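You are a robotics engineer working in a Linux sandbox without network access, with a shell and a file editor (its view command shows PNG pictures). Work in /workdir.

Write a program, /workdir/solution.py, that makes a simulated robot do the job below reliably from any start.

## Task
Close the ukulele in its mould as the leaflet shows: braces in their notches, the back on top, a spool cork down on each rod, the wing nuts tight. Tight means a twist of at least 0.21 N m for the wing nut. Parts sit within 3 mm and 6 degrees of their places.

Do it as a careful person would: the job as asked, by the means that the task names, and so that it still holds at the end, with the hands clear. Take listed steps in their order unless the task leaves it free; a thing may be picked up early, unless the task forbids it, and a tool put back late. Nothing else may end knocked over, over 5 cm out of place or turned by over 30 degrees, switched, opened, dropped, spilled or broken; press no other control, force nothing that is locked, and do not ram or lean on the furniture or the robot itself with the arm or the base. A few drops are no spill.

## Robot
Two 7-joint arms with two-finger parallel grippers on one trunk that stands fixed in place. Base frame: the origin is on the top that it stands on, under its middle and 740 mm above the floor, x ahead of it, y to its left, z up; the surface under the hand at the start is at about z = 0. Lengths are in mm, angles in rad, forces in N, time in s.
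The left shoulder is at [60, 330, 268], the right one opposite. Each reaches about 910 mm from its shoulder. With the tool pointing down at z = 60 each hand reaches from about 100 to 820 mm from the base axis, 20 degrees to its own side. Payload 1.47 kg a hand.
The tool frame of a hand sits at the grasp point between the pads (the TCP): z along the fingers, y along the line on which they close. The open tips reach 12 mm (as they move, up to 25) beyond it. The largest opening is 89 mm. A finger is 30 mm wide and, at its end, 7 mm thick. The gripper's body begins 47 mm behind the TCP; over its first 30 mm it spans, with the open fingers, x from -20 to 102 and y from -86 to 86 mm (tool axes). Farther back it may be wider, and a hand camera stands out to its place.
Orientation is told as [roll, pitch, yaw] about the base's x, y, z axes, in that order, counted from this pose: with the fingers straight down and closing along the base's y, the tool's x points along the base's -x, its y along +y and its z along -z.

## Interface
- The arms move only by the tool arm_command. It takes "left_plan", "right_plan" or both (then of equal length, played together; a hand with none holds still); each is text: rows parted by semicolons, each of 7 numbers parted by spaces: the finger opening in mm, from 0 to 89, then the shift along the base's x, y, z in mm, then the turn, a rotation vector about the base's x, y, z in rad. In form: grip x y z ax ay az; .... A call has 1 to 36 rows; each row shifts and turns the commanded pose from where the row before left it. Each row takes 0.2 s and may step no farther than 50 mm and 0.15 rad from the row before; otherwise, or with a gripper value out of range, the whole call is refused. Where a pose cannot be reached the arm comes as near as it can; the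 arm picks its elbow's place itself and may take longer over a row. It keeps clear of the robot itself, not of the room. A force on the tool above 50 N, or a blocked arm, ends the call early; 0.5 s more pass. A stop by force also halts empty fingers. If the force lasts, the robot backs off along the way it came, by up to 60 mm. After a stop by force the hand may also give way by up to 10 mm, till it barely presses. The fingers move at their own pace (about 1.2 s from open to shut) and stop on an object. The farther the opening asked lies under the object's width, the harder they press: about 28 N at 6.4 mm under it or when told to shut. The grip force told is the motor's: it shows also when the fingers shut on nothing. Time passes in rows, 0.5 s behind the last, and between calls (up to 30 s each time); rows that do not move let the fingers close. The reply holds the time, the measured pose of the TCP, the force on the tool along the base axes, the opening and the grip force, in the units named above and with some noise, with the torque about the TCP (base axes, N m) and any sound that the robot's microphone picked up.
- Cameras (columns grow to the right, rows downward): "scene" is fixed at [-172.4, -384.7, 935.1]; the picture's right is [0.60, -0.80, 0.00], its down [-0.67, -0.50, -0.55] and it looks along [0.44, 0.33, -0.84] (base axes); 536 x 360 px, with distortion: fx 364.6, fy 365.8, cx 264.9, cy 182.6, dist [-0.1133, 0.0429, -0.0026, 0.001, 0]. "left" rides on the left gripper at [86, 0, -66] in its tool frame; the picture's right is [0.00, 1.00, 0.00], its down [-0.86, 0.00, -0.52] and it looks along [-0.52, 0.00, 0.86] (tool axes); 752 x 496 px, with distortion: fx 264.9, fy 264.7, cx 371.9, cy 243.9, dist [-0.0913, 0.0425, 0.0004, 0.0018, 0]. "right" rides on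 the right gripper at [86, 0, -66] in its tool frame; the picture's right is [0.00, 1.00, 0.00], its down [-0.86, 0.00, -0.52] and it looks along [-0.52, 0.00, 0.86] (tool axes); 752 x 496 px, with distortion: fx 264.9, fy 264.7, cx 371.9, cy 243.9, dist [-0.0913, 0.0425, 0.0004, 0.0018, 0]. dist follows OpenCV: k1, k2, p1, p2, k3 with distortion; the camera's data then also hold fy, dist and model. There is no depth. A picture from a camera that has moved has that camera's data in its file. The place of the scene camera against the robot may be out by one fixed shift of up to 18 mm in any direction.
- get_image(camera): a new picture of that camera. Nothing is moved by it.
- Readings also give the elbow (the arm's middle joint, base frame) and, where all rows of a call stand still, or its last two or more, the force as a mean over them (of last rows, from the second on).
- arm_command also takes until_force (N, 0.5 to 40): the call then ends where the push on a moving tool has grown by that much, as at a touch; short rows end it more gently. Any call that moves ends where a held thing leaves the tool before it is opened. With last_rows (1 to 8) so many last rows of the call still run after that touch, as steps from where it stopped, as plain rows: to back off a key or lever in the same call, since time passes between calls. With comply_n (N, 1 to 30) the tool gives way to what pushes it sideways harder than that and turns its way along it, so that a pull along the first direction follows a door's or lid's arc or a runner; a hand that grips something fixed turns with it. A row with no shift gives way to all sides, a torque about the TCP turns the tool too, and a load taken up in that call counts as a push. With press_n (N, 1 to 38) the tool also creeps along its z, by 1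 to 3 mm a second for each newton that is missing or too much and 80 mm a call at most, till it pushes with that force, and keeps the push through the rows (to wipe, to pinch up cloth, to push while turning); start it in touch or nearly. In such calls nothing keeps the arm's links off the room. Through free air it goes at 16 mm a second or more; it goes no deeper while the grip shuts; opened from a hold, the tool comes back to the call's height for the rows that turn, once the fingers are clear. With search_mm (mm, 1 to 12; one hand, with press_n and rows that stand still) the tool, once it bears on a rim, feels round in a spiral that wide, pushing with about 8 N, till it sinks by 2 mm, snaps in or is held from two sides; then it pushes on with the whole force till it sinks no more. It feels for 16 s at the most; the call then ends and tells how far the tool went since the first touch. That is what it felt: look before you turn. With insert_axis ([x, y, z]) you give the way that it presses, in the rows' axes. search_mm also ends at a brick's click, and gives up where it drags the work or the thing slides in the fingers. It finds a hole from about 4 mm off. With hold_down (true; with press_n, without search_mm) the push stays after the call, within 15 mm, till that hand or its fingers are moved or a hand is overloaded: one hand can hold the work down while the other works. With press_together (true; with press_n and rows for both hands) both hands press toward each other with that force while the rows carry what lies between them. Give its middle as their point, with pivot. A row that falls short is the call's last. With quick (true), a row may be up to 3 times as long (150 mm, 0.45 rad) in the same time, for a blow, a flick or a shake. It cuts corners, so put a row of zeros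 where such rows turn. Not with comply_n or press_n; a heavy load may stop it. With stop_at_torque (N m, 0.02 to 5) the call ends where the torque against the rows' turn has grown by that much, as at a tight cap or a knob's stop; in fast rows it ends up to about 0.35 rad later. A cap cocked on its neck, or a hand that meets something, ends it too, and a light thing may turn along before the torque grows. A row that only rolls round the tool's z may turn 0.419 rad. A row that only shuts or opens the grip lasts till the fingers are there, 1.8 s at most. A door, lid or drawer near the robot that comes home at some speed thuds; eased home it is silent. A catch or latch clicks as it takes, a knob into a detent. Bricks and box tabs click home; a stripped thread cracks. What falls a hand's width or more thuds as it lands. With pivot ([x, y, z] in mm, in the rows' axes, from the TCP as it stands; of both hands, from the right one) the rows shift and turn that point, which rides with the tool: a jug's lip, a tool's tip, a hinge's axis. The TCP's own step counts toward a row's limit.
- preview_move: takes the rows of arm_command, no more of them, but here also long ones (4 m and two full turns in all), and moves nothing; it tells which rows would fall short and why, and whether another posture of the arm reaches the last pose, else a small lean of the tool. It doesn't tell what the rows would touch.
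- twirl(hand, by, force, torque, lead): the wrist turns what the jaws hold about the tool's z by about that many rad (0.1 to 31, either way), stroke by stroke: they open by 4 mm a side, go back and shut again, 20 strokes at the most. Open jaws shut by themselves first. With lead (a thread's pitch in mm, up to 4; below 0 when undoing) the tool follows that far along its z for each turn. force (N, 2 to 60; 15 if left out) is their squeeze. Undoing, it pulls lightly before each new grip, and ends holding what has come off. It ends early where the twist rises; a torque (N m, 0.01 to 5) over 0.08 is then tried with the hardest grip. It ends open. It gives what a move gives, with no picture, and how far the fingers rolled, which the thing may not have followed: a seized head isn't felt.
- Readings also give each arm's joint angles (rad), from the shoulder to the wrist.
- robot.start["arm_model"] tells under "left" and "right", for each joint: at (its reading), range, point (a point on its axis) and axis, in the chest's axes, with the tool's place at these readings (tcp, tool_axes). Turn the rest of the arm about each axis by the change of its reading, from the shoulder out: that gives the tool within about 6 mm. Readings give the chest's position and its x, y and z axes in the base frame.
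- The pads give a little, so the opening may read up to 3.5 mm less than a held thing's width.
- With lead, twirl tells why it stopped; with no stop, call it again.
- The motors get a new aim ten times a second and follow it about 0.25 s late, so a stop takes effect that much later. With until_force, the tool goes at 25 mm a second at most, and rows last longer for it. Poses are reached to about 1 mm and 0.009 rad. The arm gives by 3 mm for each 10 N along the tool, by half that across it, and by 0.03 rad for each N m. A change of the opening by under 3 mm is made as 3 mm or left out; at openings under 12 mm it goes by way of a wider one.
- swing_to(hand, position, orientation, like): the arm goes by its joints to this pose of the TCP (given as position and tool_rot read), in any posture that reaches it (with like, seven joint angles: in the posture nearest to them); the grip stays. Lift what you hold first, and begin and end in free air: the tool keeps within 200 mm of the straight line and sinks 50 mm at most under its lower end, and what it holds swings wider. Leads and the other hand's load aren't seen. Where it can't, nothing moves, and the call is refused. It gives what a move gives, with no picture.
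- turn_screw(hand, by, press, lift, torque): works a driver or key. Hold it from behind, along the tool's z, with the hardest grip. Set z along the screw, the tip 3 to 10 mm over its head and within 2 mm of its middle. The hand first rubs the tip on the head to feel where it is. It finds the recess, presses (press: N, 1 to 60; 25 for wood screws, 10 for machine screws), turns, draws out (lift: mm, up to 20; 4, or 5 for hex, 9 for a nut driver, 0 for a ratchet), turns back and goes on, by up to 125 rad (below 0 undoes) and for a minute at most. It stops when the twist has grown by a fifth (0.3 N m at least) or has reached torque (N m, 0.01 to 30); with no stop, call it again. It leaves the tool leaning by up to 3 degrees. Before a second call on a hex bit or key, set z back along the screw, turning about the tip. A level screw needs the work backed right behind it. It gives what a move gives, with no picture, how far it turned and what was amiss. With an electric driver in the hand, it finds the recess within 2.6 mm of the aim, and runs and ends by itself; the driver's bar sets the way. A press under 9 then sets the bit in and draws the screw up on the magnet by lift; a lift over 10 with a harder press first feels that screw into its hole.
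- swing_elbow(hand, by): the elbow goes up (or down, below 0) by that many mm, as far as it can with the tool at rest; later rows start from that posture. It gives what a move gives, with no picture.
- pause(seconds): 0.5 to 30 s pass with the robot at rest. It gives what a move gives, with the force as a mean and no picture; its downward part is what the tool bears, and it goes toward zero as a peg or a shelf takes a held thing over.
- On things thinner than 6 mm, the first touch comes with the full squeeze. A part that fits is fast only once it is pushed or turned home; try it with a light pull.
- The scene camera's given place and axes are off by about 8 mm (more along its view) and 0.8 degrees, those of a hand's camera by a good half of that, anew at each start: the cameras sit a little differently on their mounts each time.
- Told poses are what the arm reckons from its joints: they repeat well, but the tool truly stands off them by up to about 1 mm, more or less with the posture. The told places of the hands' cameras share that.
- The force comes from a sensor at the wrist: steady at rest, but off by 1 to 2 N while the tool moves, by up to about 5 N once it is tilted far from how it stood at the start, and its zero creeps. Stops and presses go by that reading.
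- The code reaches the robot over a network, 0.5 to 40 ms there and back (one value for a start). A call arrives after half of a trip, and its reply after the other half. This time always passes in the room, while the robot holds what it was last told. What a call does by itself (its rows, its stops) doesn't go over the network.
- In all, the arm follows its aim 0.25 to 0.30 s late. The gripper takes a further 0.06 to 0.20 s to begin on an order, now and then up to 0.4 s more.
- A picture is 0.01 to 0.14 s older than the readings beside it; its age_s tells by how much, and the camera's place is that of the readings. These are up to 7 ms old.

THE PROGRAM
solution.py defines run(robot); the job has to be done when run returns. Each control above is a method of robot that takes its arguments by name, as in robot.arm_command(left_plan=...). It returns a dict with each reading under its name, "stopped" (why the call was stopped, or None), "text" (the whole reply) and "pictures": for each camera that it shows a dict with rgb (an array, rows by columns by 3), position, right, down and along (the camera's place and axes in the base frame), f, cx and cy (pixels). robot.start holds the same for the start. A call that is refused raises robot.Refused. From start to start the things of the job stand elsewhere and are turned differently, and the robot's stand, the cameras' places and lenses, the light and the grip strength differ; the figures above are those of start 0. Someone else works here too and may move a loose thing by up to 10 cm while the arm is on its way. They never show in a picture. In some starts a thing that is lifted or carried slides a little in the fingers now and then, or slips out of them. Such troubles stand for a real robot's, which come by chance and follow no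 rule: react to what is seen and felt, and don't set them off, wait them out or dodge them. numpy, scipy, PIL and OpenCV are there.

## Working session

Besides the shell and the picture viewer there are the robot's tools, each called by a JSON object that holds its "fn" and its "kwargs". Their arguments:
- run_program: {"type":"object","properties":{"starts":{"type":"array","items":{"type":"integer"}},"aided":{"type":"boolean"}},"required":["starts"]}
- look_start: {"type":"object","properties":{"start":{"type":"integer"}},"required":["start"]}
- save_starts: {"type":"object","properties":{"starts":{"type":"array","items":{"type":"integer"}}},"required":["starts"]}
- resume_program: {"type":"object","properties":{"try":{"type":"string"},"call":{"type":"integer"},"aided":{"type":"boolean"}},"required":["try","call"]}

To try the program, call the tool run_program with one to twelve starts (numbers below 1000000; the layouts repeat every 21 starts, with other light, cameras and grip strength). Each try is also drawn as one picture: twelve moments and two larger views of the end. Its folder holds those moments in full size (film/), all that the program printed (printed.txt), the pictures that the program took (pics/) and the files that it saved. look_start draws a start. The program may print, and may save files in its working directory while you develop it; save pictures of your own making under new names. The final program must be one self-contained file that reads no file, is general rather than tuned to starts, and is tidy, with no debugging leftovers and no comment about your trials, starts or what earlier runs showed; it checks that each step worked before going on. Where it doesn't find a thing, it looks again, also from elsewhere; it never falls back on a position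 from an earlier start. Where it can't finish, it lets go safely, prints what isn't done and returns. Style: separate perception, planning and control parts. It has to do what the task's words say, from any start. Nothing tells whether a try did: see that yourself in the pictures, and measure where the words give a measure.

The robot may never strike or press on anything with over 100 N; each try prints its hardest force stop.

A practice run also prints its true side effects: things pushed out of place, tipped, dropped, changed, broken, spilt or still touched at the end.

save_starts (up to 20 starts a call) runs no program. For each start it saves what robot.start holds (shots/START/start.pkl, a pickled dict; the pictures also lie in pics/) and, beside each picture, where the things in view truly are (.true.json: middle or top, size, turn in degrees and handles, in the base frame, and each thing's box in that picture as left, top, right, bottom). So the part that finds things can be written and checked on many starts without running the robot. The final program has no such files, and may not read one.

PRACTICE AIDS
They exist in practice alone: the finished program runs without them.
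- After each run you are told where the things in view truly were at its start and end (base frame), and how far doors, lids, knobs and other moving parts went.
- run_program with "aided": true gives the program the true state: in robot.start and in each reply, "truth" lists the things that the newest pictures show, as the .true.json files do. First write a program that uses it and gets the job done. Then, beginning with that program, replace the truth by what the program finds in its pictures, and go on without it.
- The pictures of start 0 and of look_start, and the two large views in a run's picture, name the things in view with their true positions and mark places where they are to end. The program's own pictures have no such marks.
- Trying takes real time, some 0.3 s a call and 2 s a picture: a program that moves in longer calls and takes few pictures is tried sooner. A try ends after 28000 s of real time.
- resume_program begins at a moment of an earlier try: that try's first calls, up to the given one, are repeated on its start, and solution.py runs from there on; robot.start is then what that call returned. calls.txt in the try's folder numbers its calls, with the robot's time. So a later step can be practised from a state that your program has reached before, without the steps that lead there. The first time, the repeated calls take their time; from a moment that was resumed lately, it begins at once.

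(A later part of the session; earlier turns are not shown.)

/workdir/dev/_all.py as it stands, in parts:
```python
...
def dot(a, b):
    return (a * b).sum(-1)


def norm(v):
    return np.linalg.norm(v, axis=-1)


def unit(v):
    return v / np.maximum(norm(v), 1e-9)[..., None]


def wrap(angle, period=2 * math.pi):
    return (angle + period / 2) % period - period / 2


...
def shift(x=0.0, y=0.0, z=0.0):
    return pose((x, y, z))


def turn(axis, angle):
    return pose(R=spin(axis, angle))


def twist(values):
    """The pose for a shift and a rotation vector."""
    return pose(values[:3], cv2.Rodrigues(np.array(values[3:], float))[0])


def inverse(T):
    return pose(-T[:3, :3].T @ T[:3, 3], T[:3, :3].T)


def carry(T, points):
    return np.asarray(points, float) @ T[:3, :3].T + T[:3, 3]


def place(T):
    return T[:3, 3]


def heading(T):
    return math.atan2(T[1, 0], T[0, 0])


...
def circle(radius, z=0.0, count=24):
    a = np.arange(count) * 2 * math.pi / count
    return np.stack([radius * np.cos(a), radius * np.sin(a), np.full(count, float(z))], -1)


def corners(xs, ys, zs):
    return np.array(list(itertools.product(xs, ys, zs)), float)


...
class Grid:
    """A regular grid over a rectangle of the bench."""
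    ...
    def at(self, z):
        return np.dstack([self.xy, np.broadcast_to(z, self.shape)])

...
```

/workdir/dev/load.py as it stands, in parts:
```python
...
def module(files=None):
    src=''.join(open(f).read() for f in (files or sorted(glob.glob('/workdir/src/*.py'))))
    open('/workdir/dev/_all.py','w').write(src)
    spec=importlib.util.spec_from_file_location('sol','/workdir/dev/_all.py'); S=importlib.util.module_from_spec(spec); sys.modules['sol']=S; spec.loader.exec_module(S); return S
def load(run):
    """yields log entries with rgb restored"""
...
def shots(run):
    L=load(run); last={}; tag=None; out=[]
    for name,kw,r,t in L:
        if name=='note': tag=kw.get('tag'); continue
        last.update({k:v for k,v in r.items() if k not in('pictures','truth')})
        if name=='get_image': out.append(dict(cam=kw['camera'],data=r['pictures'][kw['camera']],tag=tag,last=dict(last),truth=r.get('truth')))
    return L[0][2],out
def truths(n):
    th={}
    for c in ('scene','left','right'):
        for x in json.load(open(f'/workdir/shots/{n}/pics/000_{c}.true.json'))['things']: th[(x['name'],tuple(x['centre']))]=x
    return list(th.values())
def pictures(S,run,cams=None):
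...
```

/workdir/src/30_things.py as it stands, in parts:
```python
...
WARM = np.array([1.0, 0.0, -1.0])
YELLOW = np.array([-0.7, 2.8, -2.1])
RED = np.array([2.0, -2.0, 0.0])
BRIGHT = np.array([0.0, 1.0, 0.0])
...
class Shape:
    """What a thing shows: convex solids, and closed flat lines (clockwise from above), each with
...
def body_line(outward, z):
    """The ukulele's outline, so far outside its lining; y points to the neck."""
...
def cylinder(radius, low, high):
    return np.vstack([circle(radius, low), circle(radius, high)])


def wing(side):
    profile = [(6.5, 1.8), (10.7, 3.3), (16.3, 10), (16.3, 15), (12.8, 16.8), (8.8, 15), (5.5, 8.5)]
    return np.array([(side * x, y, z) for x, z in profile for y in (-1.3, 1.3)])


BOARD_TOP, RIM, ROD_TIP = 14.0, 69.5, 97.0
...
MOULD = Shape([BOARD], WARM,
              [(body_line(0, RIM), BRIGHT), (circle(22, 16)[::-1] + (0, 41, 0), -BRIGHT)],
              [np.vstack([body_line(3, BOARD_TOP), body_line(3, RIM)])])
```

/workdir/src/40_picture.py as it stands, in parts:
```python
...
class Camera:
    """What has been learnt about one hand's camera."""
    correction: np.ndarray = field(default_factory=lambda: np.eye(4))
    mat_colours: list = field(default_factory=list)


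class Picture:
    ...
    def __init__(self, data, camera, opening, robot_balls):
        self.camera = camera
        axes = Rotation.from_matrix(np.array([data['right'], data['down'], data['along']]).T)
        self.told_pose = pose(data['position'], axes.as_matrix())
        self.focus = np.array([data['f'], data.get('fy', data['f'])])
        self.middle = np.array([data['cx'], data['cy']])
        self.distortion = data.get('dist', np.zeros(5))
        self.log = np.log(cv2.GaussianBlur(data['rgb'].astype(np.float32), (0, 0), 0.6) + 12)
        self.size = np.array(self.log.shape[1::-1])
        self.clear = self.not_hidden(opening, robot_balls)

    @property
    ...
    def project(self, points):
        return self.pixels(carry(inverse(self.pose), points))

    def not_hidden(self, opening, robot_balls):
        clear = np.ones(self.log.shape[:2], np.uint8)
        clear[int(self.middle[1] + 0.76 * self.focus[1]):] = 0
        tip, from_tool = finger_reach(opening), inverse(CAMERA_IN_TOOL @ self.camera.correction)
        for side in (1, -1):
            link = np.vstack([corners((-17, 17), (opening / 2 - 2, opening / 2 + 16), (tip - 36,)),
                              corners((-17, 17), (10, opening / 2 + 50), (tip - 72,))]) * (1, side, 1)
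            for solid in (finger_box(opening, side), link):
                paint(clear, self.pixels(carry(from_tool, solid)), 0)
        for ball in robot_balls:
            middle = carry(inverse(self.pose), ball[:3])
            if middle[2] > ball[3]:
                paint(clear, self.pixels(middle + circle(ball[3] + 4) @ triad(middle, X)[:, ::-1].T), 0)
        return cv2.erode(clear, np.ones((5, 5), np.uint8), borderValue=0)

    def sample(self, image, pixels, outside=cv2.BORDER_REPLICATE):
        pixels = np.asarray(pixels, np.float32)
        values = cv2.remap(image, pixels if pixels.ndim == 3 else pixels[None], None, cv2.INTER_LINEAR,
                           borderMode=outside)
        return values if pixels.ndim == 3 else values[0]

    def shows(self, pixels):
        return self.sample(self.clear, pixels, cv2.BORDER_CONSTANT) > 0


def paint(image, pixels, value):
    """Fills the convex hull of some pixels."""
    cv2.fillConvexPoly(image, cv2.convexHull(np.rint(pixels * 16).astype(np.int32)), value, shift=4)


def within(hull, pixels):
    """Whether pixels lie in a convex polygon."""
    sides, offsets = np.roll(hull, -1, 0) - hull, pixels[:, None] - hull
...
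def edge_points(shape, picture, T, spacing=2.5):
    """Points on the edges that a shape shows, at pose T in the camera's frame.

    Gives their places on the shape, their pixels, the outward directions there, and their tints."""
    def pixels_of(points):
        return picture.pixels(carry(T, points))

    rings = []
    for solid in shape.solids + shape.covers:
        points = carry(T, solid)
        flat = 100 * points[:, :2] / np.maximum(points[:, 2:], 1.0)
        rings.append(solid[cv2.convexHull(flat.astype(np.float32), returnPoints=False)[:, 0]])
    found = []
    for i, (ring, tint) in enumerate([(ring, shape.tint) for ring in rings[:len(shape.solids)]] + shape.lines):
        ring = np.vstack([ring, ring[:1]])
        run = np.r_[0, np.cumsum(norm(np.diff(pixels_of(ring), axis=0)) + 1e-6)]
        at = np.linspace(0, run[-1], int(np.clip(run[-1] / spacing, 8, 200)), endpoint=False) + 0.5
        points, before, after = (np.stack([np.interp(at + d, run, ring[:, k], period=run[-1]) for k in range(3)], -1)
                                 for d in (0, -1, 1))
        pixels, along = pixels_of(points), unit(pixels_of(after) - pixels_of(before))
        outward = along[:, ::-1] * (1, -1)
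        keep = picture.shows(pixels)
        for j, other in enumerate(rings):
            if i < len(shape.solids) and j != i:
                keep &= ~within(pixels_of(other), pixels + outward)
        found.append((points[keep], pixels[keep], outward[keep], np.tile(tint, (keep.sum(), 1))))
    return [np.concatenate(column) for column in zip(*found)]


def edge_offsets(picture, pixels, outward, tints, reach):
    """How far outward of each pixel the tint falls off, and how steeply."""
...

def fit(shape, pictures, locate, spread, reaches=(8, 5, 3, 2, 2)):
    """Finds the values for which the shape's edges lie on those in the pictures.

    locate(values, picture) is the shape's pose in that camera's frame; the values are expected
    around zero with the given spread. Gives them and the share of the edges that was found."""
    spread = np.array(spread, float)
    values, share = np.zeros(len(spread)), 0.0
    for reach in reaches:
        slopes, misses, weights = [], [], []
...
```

```bash
cd /workdir; cat >> src/30_things.py <<'E'
@dataclass(eq=False)
class Kind:
    """A kind of part. Its colour is given against the mat's, as ranges of warmth, green and light.
    Its rests are the poses in which it can lie on a flat top; the first one is the upright one."""
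    name: str
    shape: Shape
    colour: tuple
    rests: list
    yaw_period: float
    looseness: tuple

    @property
    def points(self):
        return np.vstack(self.shape.solids + self.shape.covers)


def brace(name, length):
    face = np.array([(-1, -1), (-1, 1), (1, 1), (1, -1)]) * (length / 2, 1)
    faces = [carry(turn(X, k * math.pi / 2), np.c_[face * (1, wide), np.full(4, high)])
             for k, (wide, high) in enumerate([(3.5, 6.5), (6.5, 3.5)] * 2)]
    shape = Shape([corners((-length / 2, length / 2), (-3.5, 3.5), (-6.5, 6.5))], WARM, [(f, BRIGHT) for f in faces])
    return Kind(name, shape, ((0.4, 0.9), (0.0, 0.13), (0.36, 2)),
                [shift(z=6.5), shift(z=3.5) @ turn(X, math.pi / 2)], math.pi, (3, 0.08, 0.04))


BRACES = [brace('long brace', 149), brace('middle brace', 113), brace('short brace', 87)]
BACK = Kind('back', Shape([], WARM, [(body_line(4, 2.5), RED)], [cylinder(1, 0, 2.5)]),
            ((0.6, 1.5), (-0.3, -0.06), (-1, 0.5)), [shift()], 2 * math.pi, (1, 0.01, 0.01))
SPOOL = Kind('spool', Shape([cylinder(18.5, -9, 9)], WARM, [(circle(3.6, 9)[::-1], -BRIGHT), (circle(3.6, -9), -BRIGHT)]),
             ((0.78, 1.4), (-0.05, 0.11), (-0.7, 0.7)),
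             [shift(z=9), shift(z=18.5) @ turn(X, math.pi / 2)], math.pi, (0.7, 0.02, 0.02))
NUT = Kind('wing nut', Shape([cylinder(6.5, 0, 8.3), wing(1), wing(-1)], (WARM + YELLOW) / 2),
           ((0.55, 2), (0.11, 0.6), (-1, 2)),
           [shift(), shift(0, 8.5, 6.5) @ turn(X, math.pi / 2)], 2 * math.pi, (0.7, 0.03, 0.08))


@dataclass(eq=False)
class Part:
    """A part that was seen: where, in which of its rests, and how surely (0 to 1)."""
    kind: Kind
    pose: np.ndarray
    rest: int = 0
    belief: float = 0.0

    @property
    def points(self):
        return carry(self.pose, self.kind.points)

    @property
    def spot(self):
        """The frame on the top under it, with x along the part's own x."""
        return self.pose @ inverse(self.kind.rests[self.rest])


E
python3 - <<'E'
import re
p='/workdir/src/40_picture.py'; s=open(p).read()
s=s.replace("""    mat_colours: list = field(default_factory=list)
""","""    mat_colour: np.ndarray = field(default_factory=lambda: np.zeros(3))
""")
s=s.replace("""        self.size = np.array(self.log.shape[1::-1])
        self.clear = self.not_hidden(opening, robot_balls)
""","""        self.opening, self.robot_balls = opening, robot_balls
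        self.clear = self.not_hidden()
""")
s=s.replace("""    def not_hidden(self, opening, robot_balls):
        clear = np.ones(self.log.shape[:2], np.uint8)
""","""    def not_hidden(self):
        clear, opening = np.ones(self.log.shape[:2], np.uint8), self.opening
""").replace("for ball in robot_balls:","for ball in self.robot_balls:")
s=s.replace("""        return self.sample(self.clear, pixels, cv2.BORDER_CONSTANT) > 0
""","""        return self.sample(self.clear, pixels, cv2.BORDER_CONSTANT) > 0

    def likeness(self, log, colour, softness=(0.16, 0.04, 0.16)):
        \"\"\"How well samples of the picture fit a colour that is given against the mat's (0 to 1).\"\"\"
        red, green, blue = np.moveaxis(log - self.camera.mat_colour.astype(np.float32), -1, 0)
        likeness = 1.0
        for value, (low, high), soft in zip((red - blue, green - (red + blue) / 2, green), colour, softness):
            likeness = likeness * np.clip(0.5 + np.minimum(value - low, high - value) / soft, 0, 1)
        return likeness
""")
s=s.replace("""    found = []
    for i, (ring, tint) in enumerate([(ring, shape.tint) for ring in rings[:len(shape.solids)]] + shape.lines):
""","""    up = (picture.pose @ T)[2, :3]
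    lines = [(line, tint) for line, tint in shape.lines if unit(np.cross(np.roll(line, -1, 0), line).sum(0)) @ up > 0.7]
    found = []
    for i, (ring, tint) in enumerate([(ring, shape.tint) for ring in rings[:len(shape.solids)]] + lines):
""")
a=s.index('def fit(')
s=s[:a]+'''def agreement(shape, picture, T):
    """The share of a shape's edges, at pose T, that the picture bears out; 0 if it shows too few."""
    _, pixels, outward, tints = edge_points(shape, picture, inverse(picture.pose) @ T)
    if len(pixels) < 12:
        return 0.0
    offset, steepness = edge_offsets(picture, pixels, outward, tints, 2)
    return float(np.mean((steepness > 0.04) * np.clip(1.75 - abs(offset), 0, 1)))


def fit(shape, pictures, locate, spread, reaches=(8, 5, 3, 2, 2)):
    """Finds the values for which the shape's edges lie on those in the pictures.

    locate(values, picture) is the shape's pose in that camera's frame; the values are expected
    around zero with the given spread. Blur may move all edges a little outward or inward."""
    spread = np.array(spread, float)
    values = np.zeros(len(spread))
    for reach in reaches:
        slopes, misses, weights = [], [], []
        for picture in pictures:
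            points, pixels, outward, tints = edge_points(shape, picture, locate(values, picture))
            if len(points) < 4:
                continue
            offset, steepness = edge_offsets(picture, pixels, outward, tints, reach)
            moved = [picture.pixels(carry(locate(values + step, picture), points)) for step in np.diag(spread) / 100]
            slopes.append(np.c_[100 * dot(np.array(moved) - pixels, outward).T, np.full(len(points), 0.3)])
            misses.append(offset)
            weights.append(np.clip((steepness - 0.02) / 0.08, 0, 1))
        if not slopes:
            break
        J, miss, weight = np.vstack(slopes), np.concatenate(misses), np.concatenate(weights)
        step = np.zeros(len(spread) + 1)
        for _ in range(5):
            w = 2 * weight / (1 + ((miss - J @ step) / (0.4 * reach)) ** 2) ** 2
            step = np.linalg.solve(J.T @ (J * w[:, None]) + np.eye(len(step)),
                                   J.T @ (w * miss) - np.r_[values / spread, 0])
        values = values + step[:-1] * spread
    return values


'''
open(p,'w').write(s)
E
cat > src/50_find.py <<'E'
# ======================================================================================
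# Perception: the mould and the parts
# ======================================================================================

MAT = ((-0.14, 0.11), (-0.05, 0.05), (-0.8, 0.65))
BOARD_COLOUR = ((0.55, 1.5), (-0.3, 0.15), (-2, 1))


def learn_mat_colour(camera, pictures):
    """The mat is the bluest colour that fills much of the pictures."""
    log = np.concatenate([p.log[::4, ::4][p.clear[::4, ::4] > 0] for p in pictures])
    blue = log[:, 2] - log[:, 0]
    counts, bins = np.histogram(blue, np.arange(-0.5, 1, 0.01))
    counts = gaussian_filter1d(counts / len(blue), 2)
    peaks = np.flatnonzero((counts > 0.005) & (counts >= np.maximum(np.roll(counts, 1), np.roll(counts, -1))))
    camera.mat_colour = np.median(log[abs(blue - bins[peaks[-1]]) < 0.04], 0)


def from_above(picture, grid, z, colour):
    """How well each cell of a level plane fits a colour, and whether the picture shows it."""
    pixels = picture.project(grid.at(z))
    seen = picture.shows(pixels)
    return (picture.likeness(picture.sample(picture.log, pixels), colour) * seen).astype(np.float32), seen


def peaks_of(score, least, apart, most):
    """The cells of the highest local maxima."""
    tops = np.argwhere((score > least) & (score >= cv2.dilate(score, np.ones((apart, apart), np.uint8))))
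    kept = []
    for cell in tops[np.argsort(-score[tuple(tops.T)])][:200]:
        if len(kept) < most and all(abs(cell - other).max() > apart / 2 for other in kept):
            kept.append(cell)
    return [tuple(cell) for cell in kept]


def outline_matches(likeness, seen, grid, outline, yaws, rim, least, most):
    """Places where an outline, filled, covers the colour while a rim around it doesn't.

    Gives (score, spot) pairs; a perfect match scores 1."""
    reach = int((norm(outline).max() + rim) / grid.step) + 2
    margin = 2 * int(rim / grid.step) + 1
    best, best_yaw = np.zeros(grid.shape, np.float32), np.zeros(grid.shape)
    for yaw in yaws:
        inside = np.zeros((2 * reach + 1,) * 2, np.uint8)
        corners_at = carry(turn(Z, yaw), outline)[:, 1::-1] / grid.step + reach
        cv2.fillPoly(inside, [np.rint(corners_at * 16).astype(np.int32)], 1, shift=4)
        around = cv2.dilate(inside, cv2.getStructuringElement(cv2.MORPH_ELLIPSE, (margin, margin))) - inside
        kernel = (inside / inside.sum() - around / around.sum()).astype(np.float32)
        score = cv2.filter2D(likeness + np.float32(0.3) * ~seen, -1, kernel, borderType=cv2.BORDER_REPLICATE)
        best_yaw[score > best], best = yaw, np.maximum(best, score)
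    return [(best[cell], shift(*grid.xy[cell]) @ turn(Z, best_yaw[cell]))
            for cell in peaks_of(best, least, 2 * int(12 / grid.step) + 1, most)]


def around(xy, radius, step):
    return Grid(np.array(xy[:2]) - radius, np.array(xy[:2]) + radius, step)


def find_mould(pictures):
    """The mould's pose, roughly, or None."""
    outline = np.array([(-112, -155, 0), (-112, 155, 0), (112, 155, 0), (112, -155, 0)], float)
    best, least = None, 0.5
    for picture in pictures:
        grid = around(place(picture.pose), 600, 5)
        likeness, seen = from_above(picture, grid, BOARD_TOP, BOARD_COLOUR)
        for _, spot in outline_matches(likeness, seen, grid, outline, np.radians(range(0, 180, 5)), 25, 0.35, 2):
            for guess in (spot, spot @ turn(Z, math.pi)):
                T = guess @ twist(fit(MOULD, [picture], lambda v, p: inverse(p.pose) @ guess @ twist(v),
                                      (15, 15, 8, 0.01, 0.01, 0.1), (14, 10, 6, 4, 2, 2)))
                belief = agreement(Shape([], WARM, MOULD.lines), picture, T)
                if belief > least:
                    best, least = shift(*place(T)[:2]) @ turn(Z, heading(T)), belief
    return best


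def calibrate(camera, pictures, mould):
    """Fits a camera's place on its hand and the mould's pose, as that hand reckons it, together."""
    def mould_at(v):
        return mould @ shift(v[0], v[1]) @ turn(Z, v[2])

    values = fit(MOULD, pictures, lambda v, p: inverse(p.told_pose @ twist(v[3:])) @ mould_at(v),
                 (6, 6, 0.03, 3, 3, 5, 0.007, 0.007, 0.007), (14, 10, 6, 4, 3, 2, 2))
    camera.correction = twist(values[3:])
    for picture in pictures:
        picture.clear = picture.not_hidden()
    return mould_at(values)


def refine(part, pictures, reaches=(8, 5, 3, 2, 2)):
    """Moves a lying part to where the pictures show it."""
    kind, spot = part.kind, part.spot
    rest = kind.rests[part.rest]
    middle = shift(z=carry(rest, kind.points)[:, 2].max() / 2)

    def pose_at(v):
        return spot @ middle @ twist(v) @ inverse(middle) @ rest

    part.pose = pose_at(fit(kind.shape, pictures, lambda v, p: inverse(p.pose) @ pose_at(v),
                            (8, 8, *kind.looseness, 0.2), reaches))
    part.belief = np.mean([agreement(kind.shape, picture, part.pose) for picture in pictures])
    return part


def best_of(guesses, pictures):
    """The guess that the pictures bear out best, refined."""
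    guesses = sorted((refine(guess, pictures[:1], (8, 4, 2)) for guess in guesses), key=lambda guess: -guess.belief)
    return max((refine(guess, pictures, (4, 3, 2, 2)) for guess in guesses[:3]), key=lambda guess: guess.belief)


def brace_spots(picture, grid, floor):
    """Pale bars, each with the kind of brace whose length fits it best."""
    likeness, seen = from_above(picture, grid, floor + 11, BRACES[0].colour)
    bar = np.array([(-40, -2.5, 0), (-40, 2.5, 0), (40, 2.5, 0), (40, -2.5, 0)], float)
    run, found = np.arange(-170.0, 171.0), []
    for _, spot in outline_matches(likeness, seen, grid, bar, np.radians(range(0, 180, 6)), 9, 0.33, 12):
        matches = []
        for yaw, side in itertools.product(np.radians((-4, -2, 0, 2, 4)), (-1.5, 0, 1.5)):
            line = spot @ turn(Z, yaw) @ shift(0, side, floor + 11)
            pixels = picture.project(carry(line, run[:, None] * X))
            pale = picture.likeness(picture.sample(picture.log, pixels), BRACES[0].colour)
            pale = (2 * pale - 1) * picture.shows(pixels)
            for kind in BRACES:
                length = int(np.ptp(kind.points[:, 0]))
                score = np.convolve(pale, np.ones(length), 'same') * (abs(run) < length / 2)
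                matches.append((score.max(), length, kind, line @ shift(run[score.argmax()], 0, -11)))
        score, length, kind, spot = max(matches, key=lambda match: match[0])
        if score > 0.35 * length and all(norm(place(spot) - place(other)) > 12 for _, other in found):
            found.append((kind, spot))
    return found


def guesses_in(picture, kind, middle, radius, floor):
    """For each likely place of such a part in a picture, a list of the ways it may lie there."""
    grid = around(middle, radius, 4 if kind is BACK else 2)
    if kind in BRACES:
        return [[Part(like, spot @ rest, i) for i, rest in enumerate(like.rests)]
                for like, spot in brace_spots(picture, grid, floor)]
    if kind is BACK:
        likeness, seen = from_above(picture, grid, floor, kind.colour)
        return [[Part(kind, shift(z=floor) @ spot @ turn(Z, yaw)) for yaw in (0, math.pi)] for _, spot in
                outline_matches(likeness, seen, grid, body_line(4, 0), np.radians(range(0, 360, 8)), 16, 0.35, 2)]
    size, least, yaws = (17, 0.33, range(0, 180, 30)) if kind is SPOOL else (14, 0.15, range(0, 360, 30))
    likeness, seen = from_above(picture, grid, floor + (11 if kind is SPOOL else 7), kind.colour)
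    return [[Part(kind, shift(z=floor) @ spot @ turn(Z, math.radians(yaw)) @ rest, i)
             for i, rest in enumerate(kind.rests) for yaw in yaws if i or yaw < (1 if kind is SPOOL else 180)]
            for _, spot in outline_matches(likeness, seen, grid, circle(size), [0], 14, least, 12)]


def is_near(a, b):
    return a.kind is b.kind and norm(place(a.spot) - place(b.spot))[()] < (60 if a.kind is BACK else 15)


def find_parts(kind, pictures, allowed, floor=0.0, middle=None, radius=330):
    """The parts of a kind (of any length, for braces) on a level top, surest first.

    With several pictures, a part counts only if two of them show it in the same place."""
    found, tried = [], []
    for picture in pictures:
        for guesses in guesses_in(picture, kind, place(picture.pose) if middle is None else middle, radius, floor):
            where = place(guesses[0].spot)
            if not allowed(where) or any(is_near(guesses[0], part) for part in found) \
                    or sum(is_near(guesses[0], part) for part in tried) > 1:
                continue
            tried.append(Part(guesses[0].kind, guesses[0].pose))
            part = best_of(guesses, [picture])
            if part.belief < 0.45:
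                continue
            views = sorted((p for p in pictures if p.shows(p.project(where[None]))[0]),
                           key=lambda p: norm(place(p.pose) - where))[:5]
            if len(pictures) > 1:
                part = best_of(guesses[:2] + [part], views or [picture])
                views = [p for p in views if agreement(part.kind.shape, p, part.pose) > 0.5]
                if len(views) < 2:
                    continue
                refine(part, views[:3], (2, 2))
            if part.belief > 0.55 and not any(is_near(part, other) for other in found):
                found.append(part)
    return sorted(found, key=lambda part: -part.belief)


E
cat > dev/c5.py <<'E'
import sys,time; sys.path.insert(0,'dev')
from load import *
S=module()
def prep(run,only=None):
    cams,P=pictures(S,run); t=time.time(); M={}
    for h in cams:
        Q=[p for p in P if p.s['cam']==h]
        if Q: S.learn_mat_colour(cams[h],Q)
    m=S.find_mould(P[::4]); print(run,'mould',S.place(m),np.degrees(S.heading(m)).round(1),round(time.time()-t,1))
    for h in cams:
        Q=[p for p in P if p.s['cam']==h]
        if Q: M[h]=S.calibrate(cams[h],Q,m)
    return cams,P,M
def compare(n,parts,T=None):
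    T=T or truths(n); T=[t for t in T if any(k in t['name'] for k in('e brace','t brace','g brace','back','spool','wing'))]; used=set()
    for p in parts:
        c=(p.points.min(0)+p.points.max(0))/2 if p.kind is not S.NUT else S.carry(p.pose,(0,0,8.5))
        if p.kind is S.BACK: c=S.place(p.pose)
        d=[np.linalg.norm(c[:2]-t['centre'][:2]) if p.kind.name in t['name'] else 999 for t in T]; i=int(np.argmin(d))
        tilt=np.degrees(np.arccos(min(1,p.spot[2,2])))
        if d[i]>12: print('   EXTRA',p.kind.name,c.round(0),p.rest,round(p.belief,2)); continue
        used.add(i); t=T[i]; y=np.degrees(S.heading(p.spot))-t['yaw']
        y=S.wrap(y-90,180) if p.kind in S.BRACES else S.wrap(y-90,360) if p.kind is S.BACK else 0 if p.kind is S.SPOOL else S.wrap(y,360)
        print('   ',p.kind.name,t['centre'],'d',(c-t['centre']).round(1),'yaw %.1f'%y,'rest',p.rest,'tilt %.0f/%d'%(tilt,t['tilt']),'belief %.2f'%p.belief)
    for i,t in enumerate(T):
        if i not in used: print('   MISSED',t['name'],t['centre'])
if __name__=='__main__':
  for n in map(int,sys.argv[1:]):
    cams,P,M=prep(f'009_start{n}'); m=M['left']; Q=[p for p in P if p.s['tag']=='survey']
    def allowed(x): a=abs(S.carry(S.inverse(m),x)); return (a[0]>112 or a[1]>155) and a[1]<480
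    parts=[]
    for k in(S.BRACES[0],S.BACK,S.SPOOL,S.NUT):
        t=time.time(); parts+=S.find_parts(k,Q,allowed); print(k.name,round(time.time()-t,1),end='; ')
    print(); compare(n,parts)
E
python3 dev/c5.py 0 8
```

```text
009_start0 mould [305.81  94.     0.  ] 0.2 1.3
long brace 6.0; back 1.5; spool 7.6; wing nut 2.2; 
    middle brace [67.0, -102.0, 7.0] d [-1.1  0.4 -2. ] yaw -0.1 rest 0 tilt 5/0 belief 0.94
    short brace [80.0, 180.0, 7.0] d [-0.4 -0.3 -0.6] yaw 0.6 rest 0 tilt 4/0 belief 0.93
    long brace [105.0, 88.0, 9.0] d [ 0.7 -0.3 -0.2] yaw -0.4 rest 0 tilt 5/2 belief 0.83
   EXTRA long brace [ 287. -266.   10.] 0 0.57
    back [325.0, 328.0, 13.0] d [  1.1  -0.4 -14. ] yaw 0.3 rest 0 tilt 0/0 belief 1.00
    spool [-17.0, -84.0, 9.0] d [-0.6 -0.2  0.8] yaw 0.0 rest 0 tilt 0/0 belief 0.93
    spool [393.0, -136.0, 9.0] d [-0.2 -0.3  1.7] yaw 0.0 rest 0 tilt 1/0 belief 0.90
    spool [248.0, -218.0, 9.0] d [ 0.2 -0.7  1.7] yaw 0.0 rest 0 tilt 1/0 belief 0.87
    spool [551.0, -240.0, 9.0] d [-0.8 -0.2  1. ] yaw 0.0 rest 0 tilt 3/0 belief 0.79
    spool [330.0, -85.0, 9.0] d [ 0.  -0.3  2.5] yaw 0.0 rest 0 tilt 2/0 belief 0.79
   EXTRA spool [425. 481.  17.] 1 0.74
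   EXTRA spool [324. 329.  18.] 1 0.73
   EXTRA spool [286. 481.  18.] 1 0.72
   EXTRA spool [361. 481.  18.] 1 0.71
   EXTRA spool [493. 481.  18.] 1 0.71
   EXTRA spool [324. 481.  18.] 1 0.69
   EXTRA spool [382. 481.  18.] 1 0.69
   EXTRA spool [150. 118.  19.] 1 0.63
   EXTRA spool [153. -93.  19.] 1 0.57
    wing nut [590.0, -121.0, 7.0] d [-0.7 -0.8 -0.7] yaw 0.9 rest 1 tilt 2/90 belief 0.92
    wing nut [373.0, -206.0, 7.0] d [-0.3 -0.5 -0.4] yaw -1.8 rest 1 tilt 3/90 belief 0.89
    wing nut [256.0, -139.0, 7.0] d [ 0.3 -1.2 -0. ] yaw 2.9 rest 1 tilt 7/90 belief 0.88
    wing nut [199.0, -119.0, 7.0] d [ 0.3 -0.7 -1.1] yaw -1.6 rest 1 tilt 2/90 belief 0.87
    wing nut [54.0, -220.0, 7.0] d [ 0.5 -0.2 -0.5] yaw 1.5 rest 1 tilt 1/90 belief 0.86
009_start8 mould [355.3   45.14   0.  ] -0.5 1.4
long brace 6.2; back 1.7; spool 7.7; wing nut 2.8; 
    short brace [413.0, 250.0, 7.0] d [ 0.4 -0.  -1. ] yaw 0.5 rest 0 tilt 2/0 belief 0.98
    long brace [81.0, -126.0, 7.0] d [-1.9  2.3 -3.1] yaw 0.2 rest 0 tilt 4/0 belief 0.85
    middle brace [225.0, -109.0, 9.0] d [-1.3  1.3 -1.4] yaw -0.6 rest 0 tilt 8/5 belief 0.75
    back [442.0, 358.0, 13.0] d [  0.1  -0.8 -14.6] yaw -0.4 rest 0 tilt 0/0 belief 0.96
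    spool [658.0, -307.0, 9.0] d [ 1.   1.1 -0.2] yaw 0.0 rest 0 tilt 2/0 belief 0.88
    spool [99.0, -9.0, 9.0] d [-0.4  1.4  1.1] yaw 0.0 rest 0 tilt 1/0 belief 0.79
    spool [178.0, -309.0, 9.0] d [-1.4  1.6  0.6] yaw 0.0 rest 0 tilt 4/0 belief 0.78
    spool [337.0, -134.0, 9.0] d [-0.6  1.2  1.4] yaw 0.0 rest 0 tilt 2/0 belief 0.78
   EXTRA spool [448. 435.  19.] 1 0.73
    spool [348.0, -207.0, 9.0] d [-0.4  0.7  1.5] yaw 0.0 rest 0 tilt 1/0 belief 0.71
   EXTRA spool [316. 435.  19.] 1 0.68
   EXTRA spool [441. 358.  16.] 1 0.67
   EXTRA spool [ 430. -321.   17.] 1 0.57
    wing nut [644.0, -216.0, 7.0] d [ 0.7  1.6 -1.1] yaw 3.0 rest 1 tilt 7/90 belief 0.93
    wing nut [273.0, -248.0, 7.0] d [-0.9  1.2 -1.2] yaw 0.7 rest 1 tilt 4/90 belief 0.91
    wing nut [88.0, 83.0, 7.0] d [ 0.5  0.7 -0.3] yaw 0.2 rest 1 tilt 2/90 belief 0.89
    wing nut [484.0, -145.0, 7.0] d [-1.2  2.  -0.1] yaw 1.1 rest 1 tilt 1/90 belief 0.83
    wing nut [400.0, -262.0, 7.0] d [-1.2  1.5 -1.4] yaw 1.9 rest 1 tilt 3/90 belief 0.80
```

```bash
cd /workdir; python3 - <<'E'
import pickle,cv2,numpy as np
S=pickle.load(open('runs/005_start0/shots.pkl','rb'))
print([(i,s['tag'],s['cam']) for i,s in enumerate(S)])
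E
```

```text
[(0, 'middle', 'left'), (1, 'held', 'left'), (2, 'over', 'left'), (3, 'in', 'left'), (4, 'done', 'left'), (5, 'long', 'left'), (6, 'held', 'left'), (7, 'over', 'left'), (8, 'in', 'left'), (9, 'done', 'left'), (10, 'short', 'left'), (11, 'held', 'left'), (12, 'over', 'left'), (13, 'in', 'left'), (14, 'done', 'left'), (15, 'back', 'left'), (16, 'held', 'left'), (17, 'over', 'left'), (18, 'done', 'left'), (19, 'spool', 'right'), (20, 'over', 'right'), (21, 'in', 'right'), (22, 'done', 'right'), (23, 'spool', 'right'), (24, 'over', 'right'), (25, 'in', 'right'), (26, 'done', 'right'), (27, 'spool', 'right'), (28, 'over', 'right'), (29, 'in', 'right'), (30, 'done', 'right')]
```

```bash
cd /workdir; python3 - <<'E'
import pickle,cv2,numpy as np
S=pickle.load(open('runs/005_start0/shots.pkl','rb'))
o=[cv2.resize(S[i]['rgb'][30:400,216:536,::-1],None,fx=1.6,fy=1.6,interpolation=cv2.INTER_CUBIC) for i in (0,1,2,19,20,21)]
cv2.imwrite('v/a.png',np.vstack([np.hstack(o[:3]),np.hstack(o[3:])]))
E
```

```text
(no output)
```

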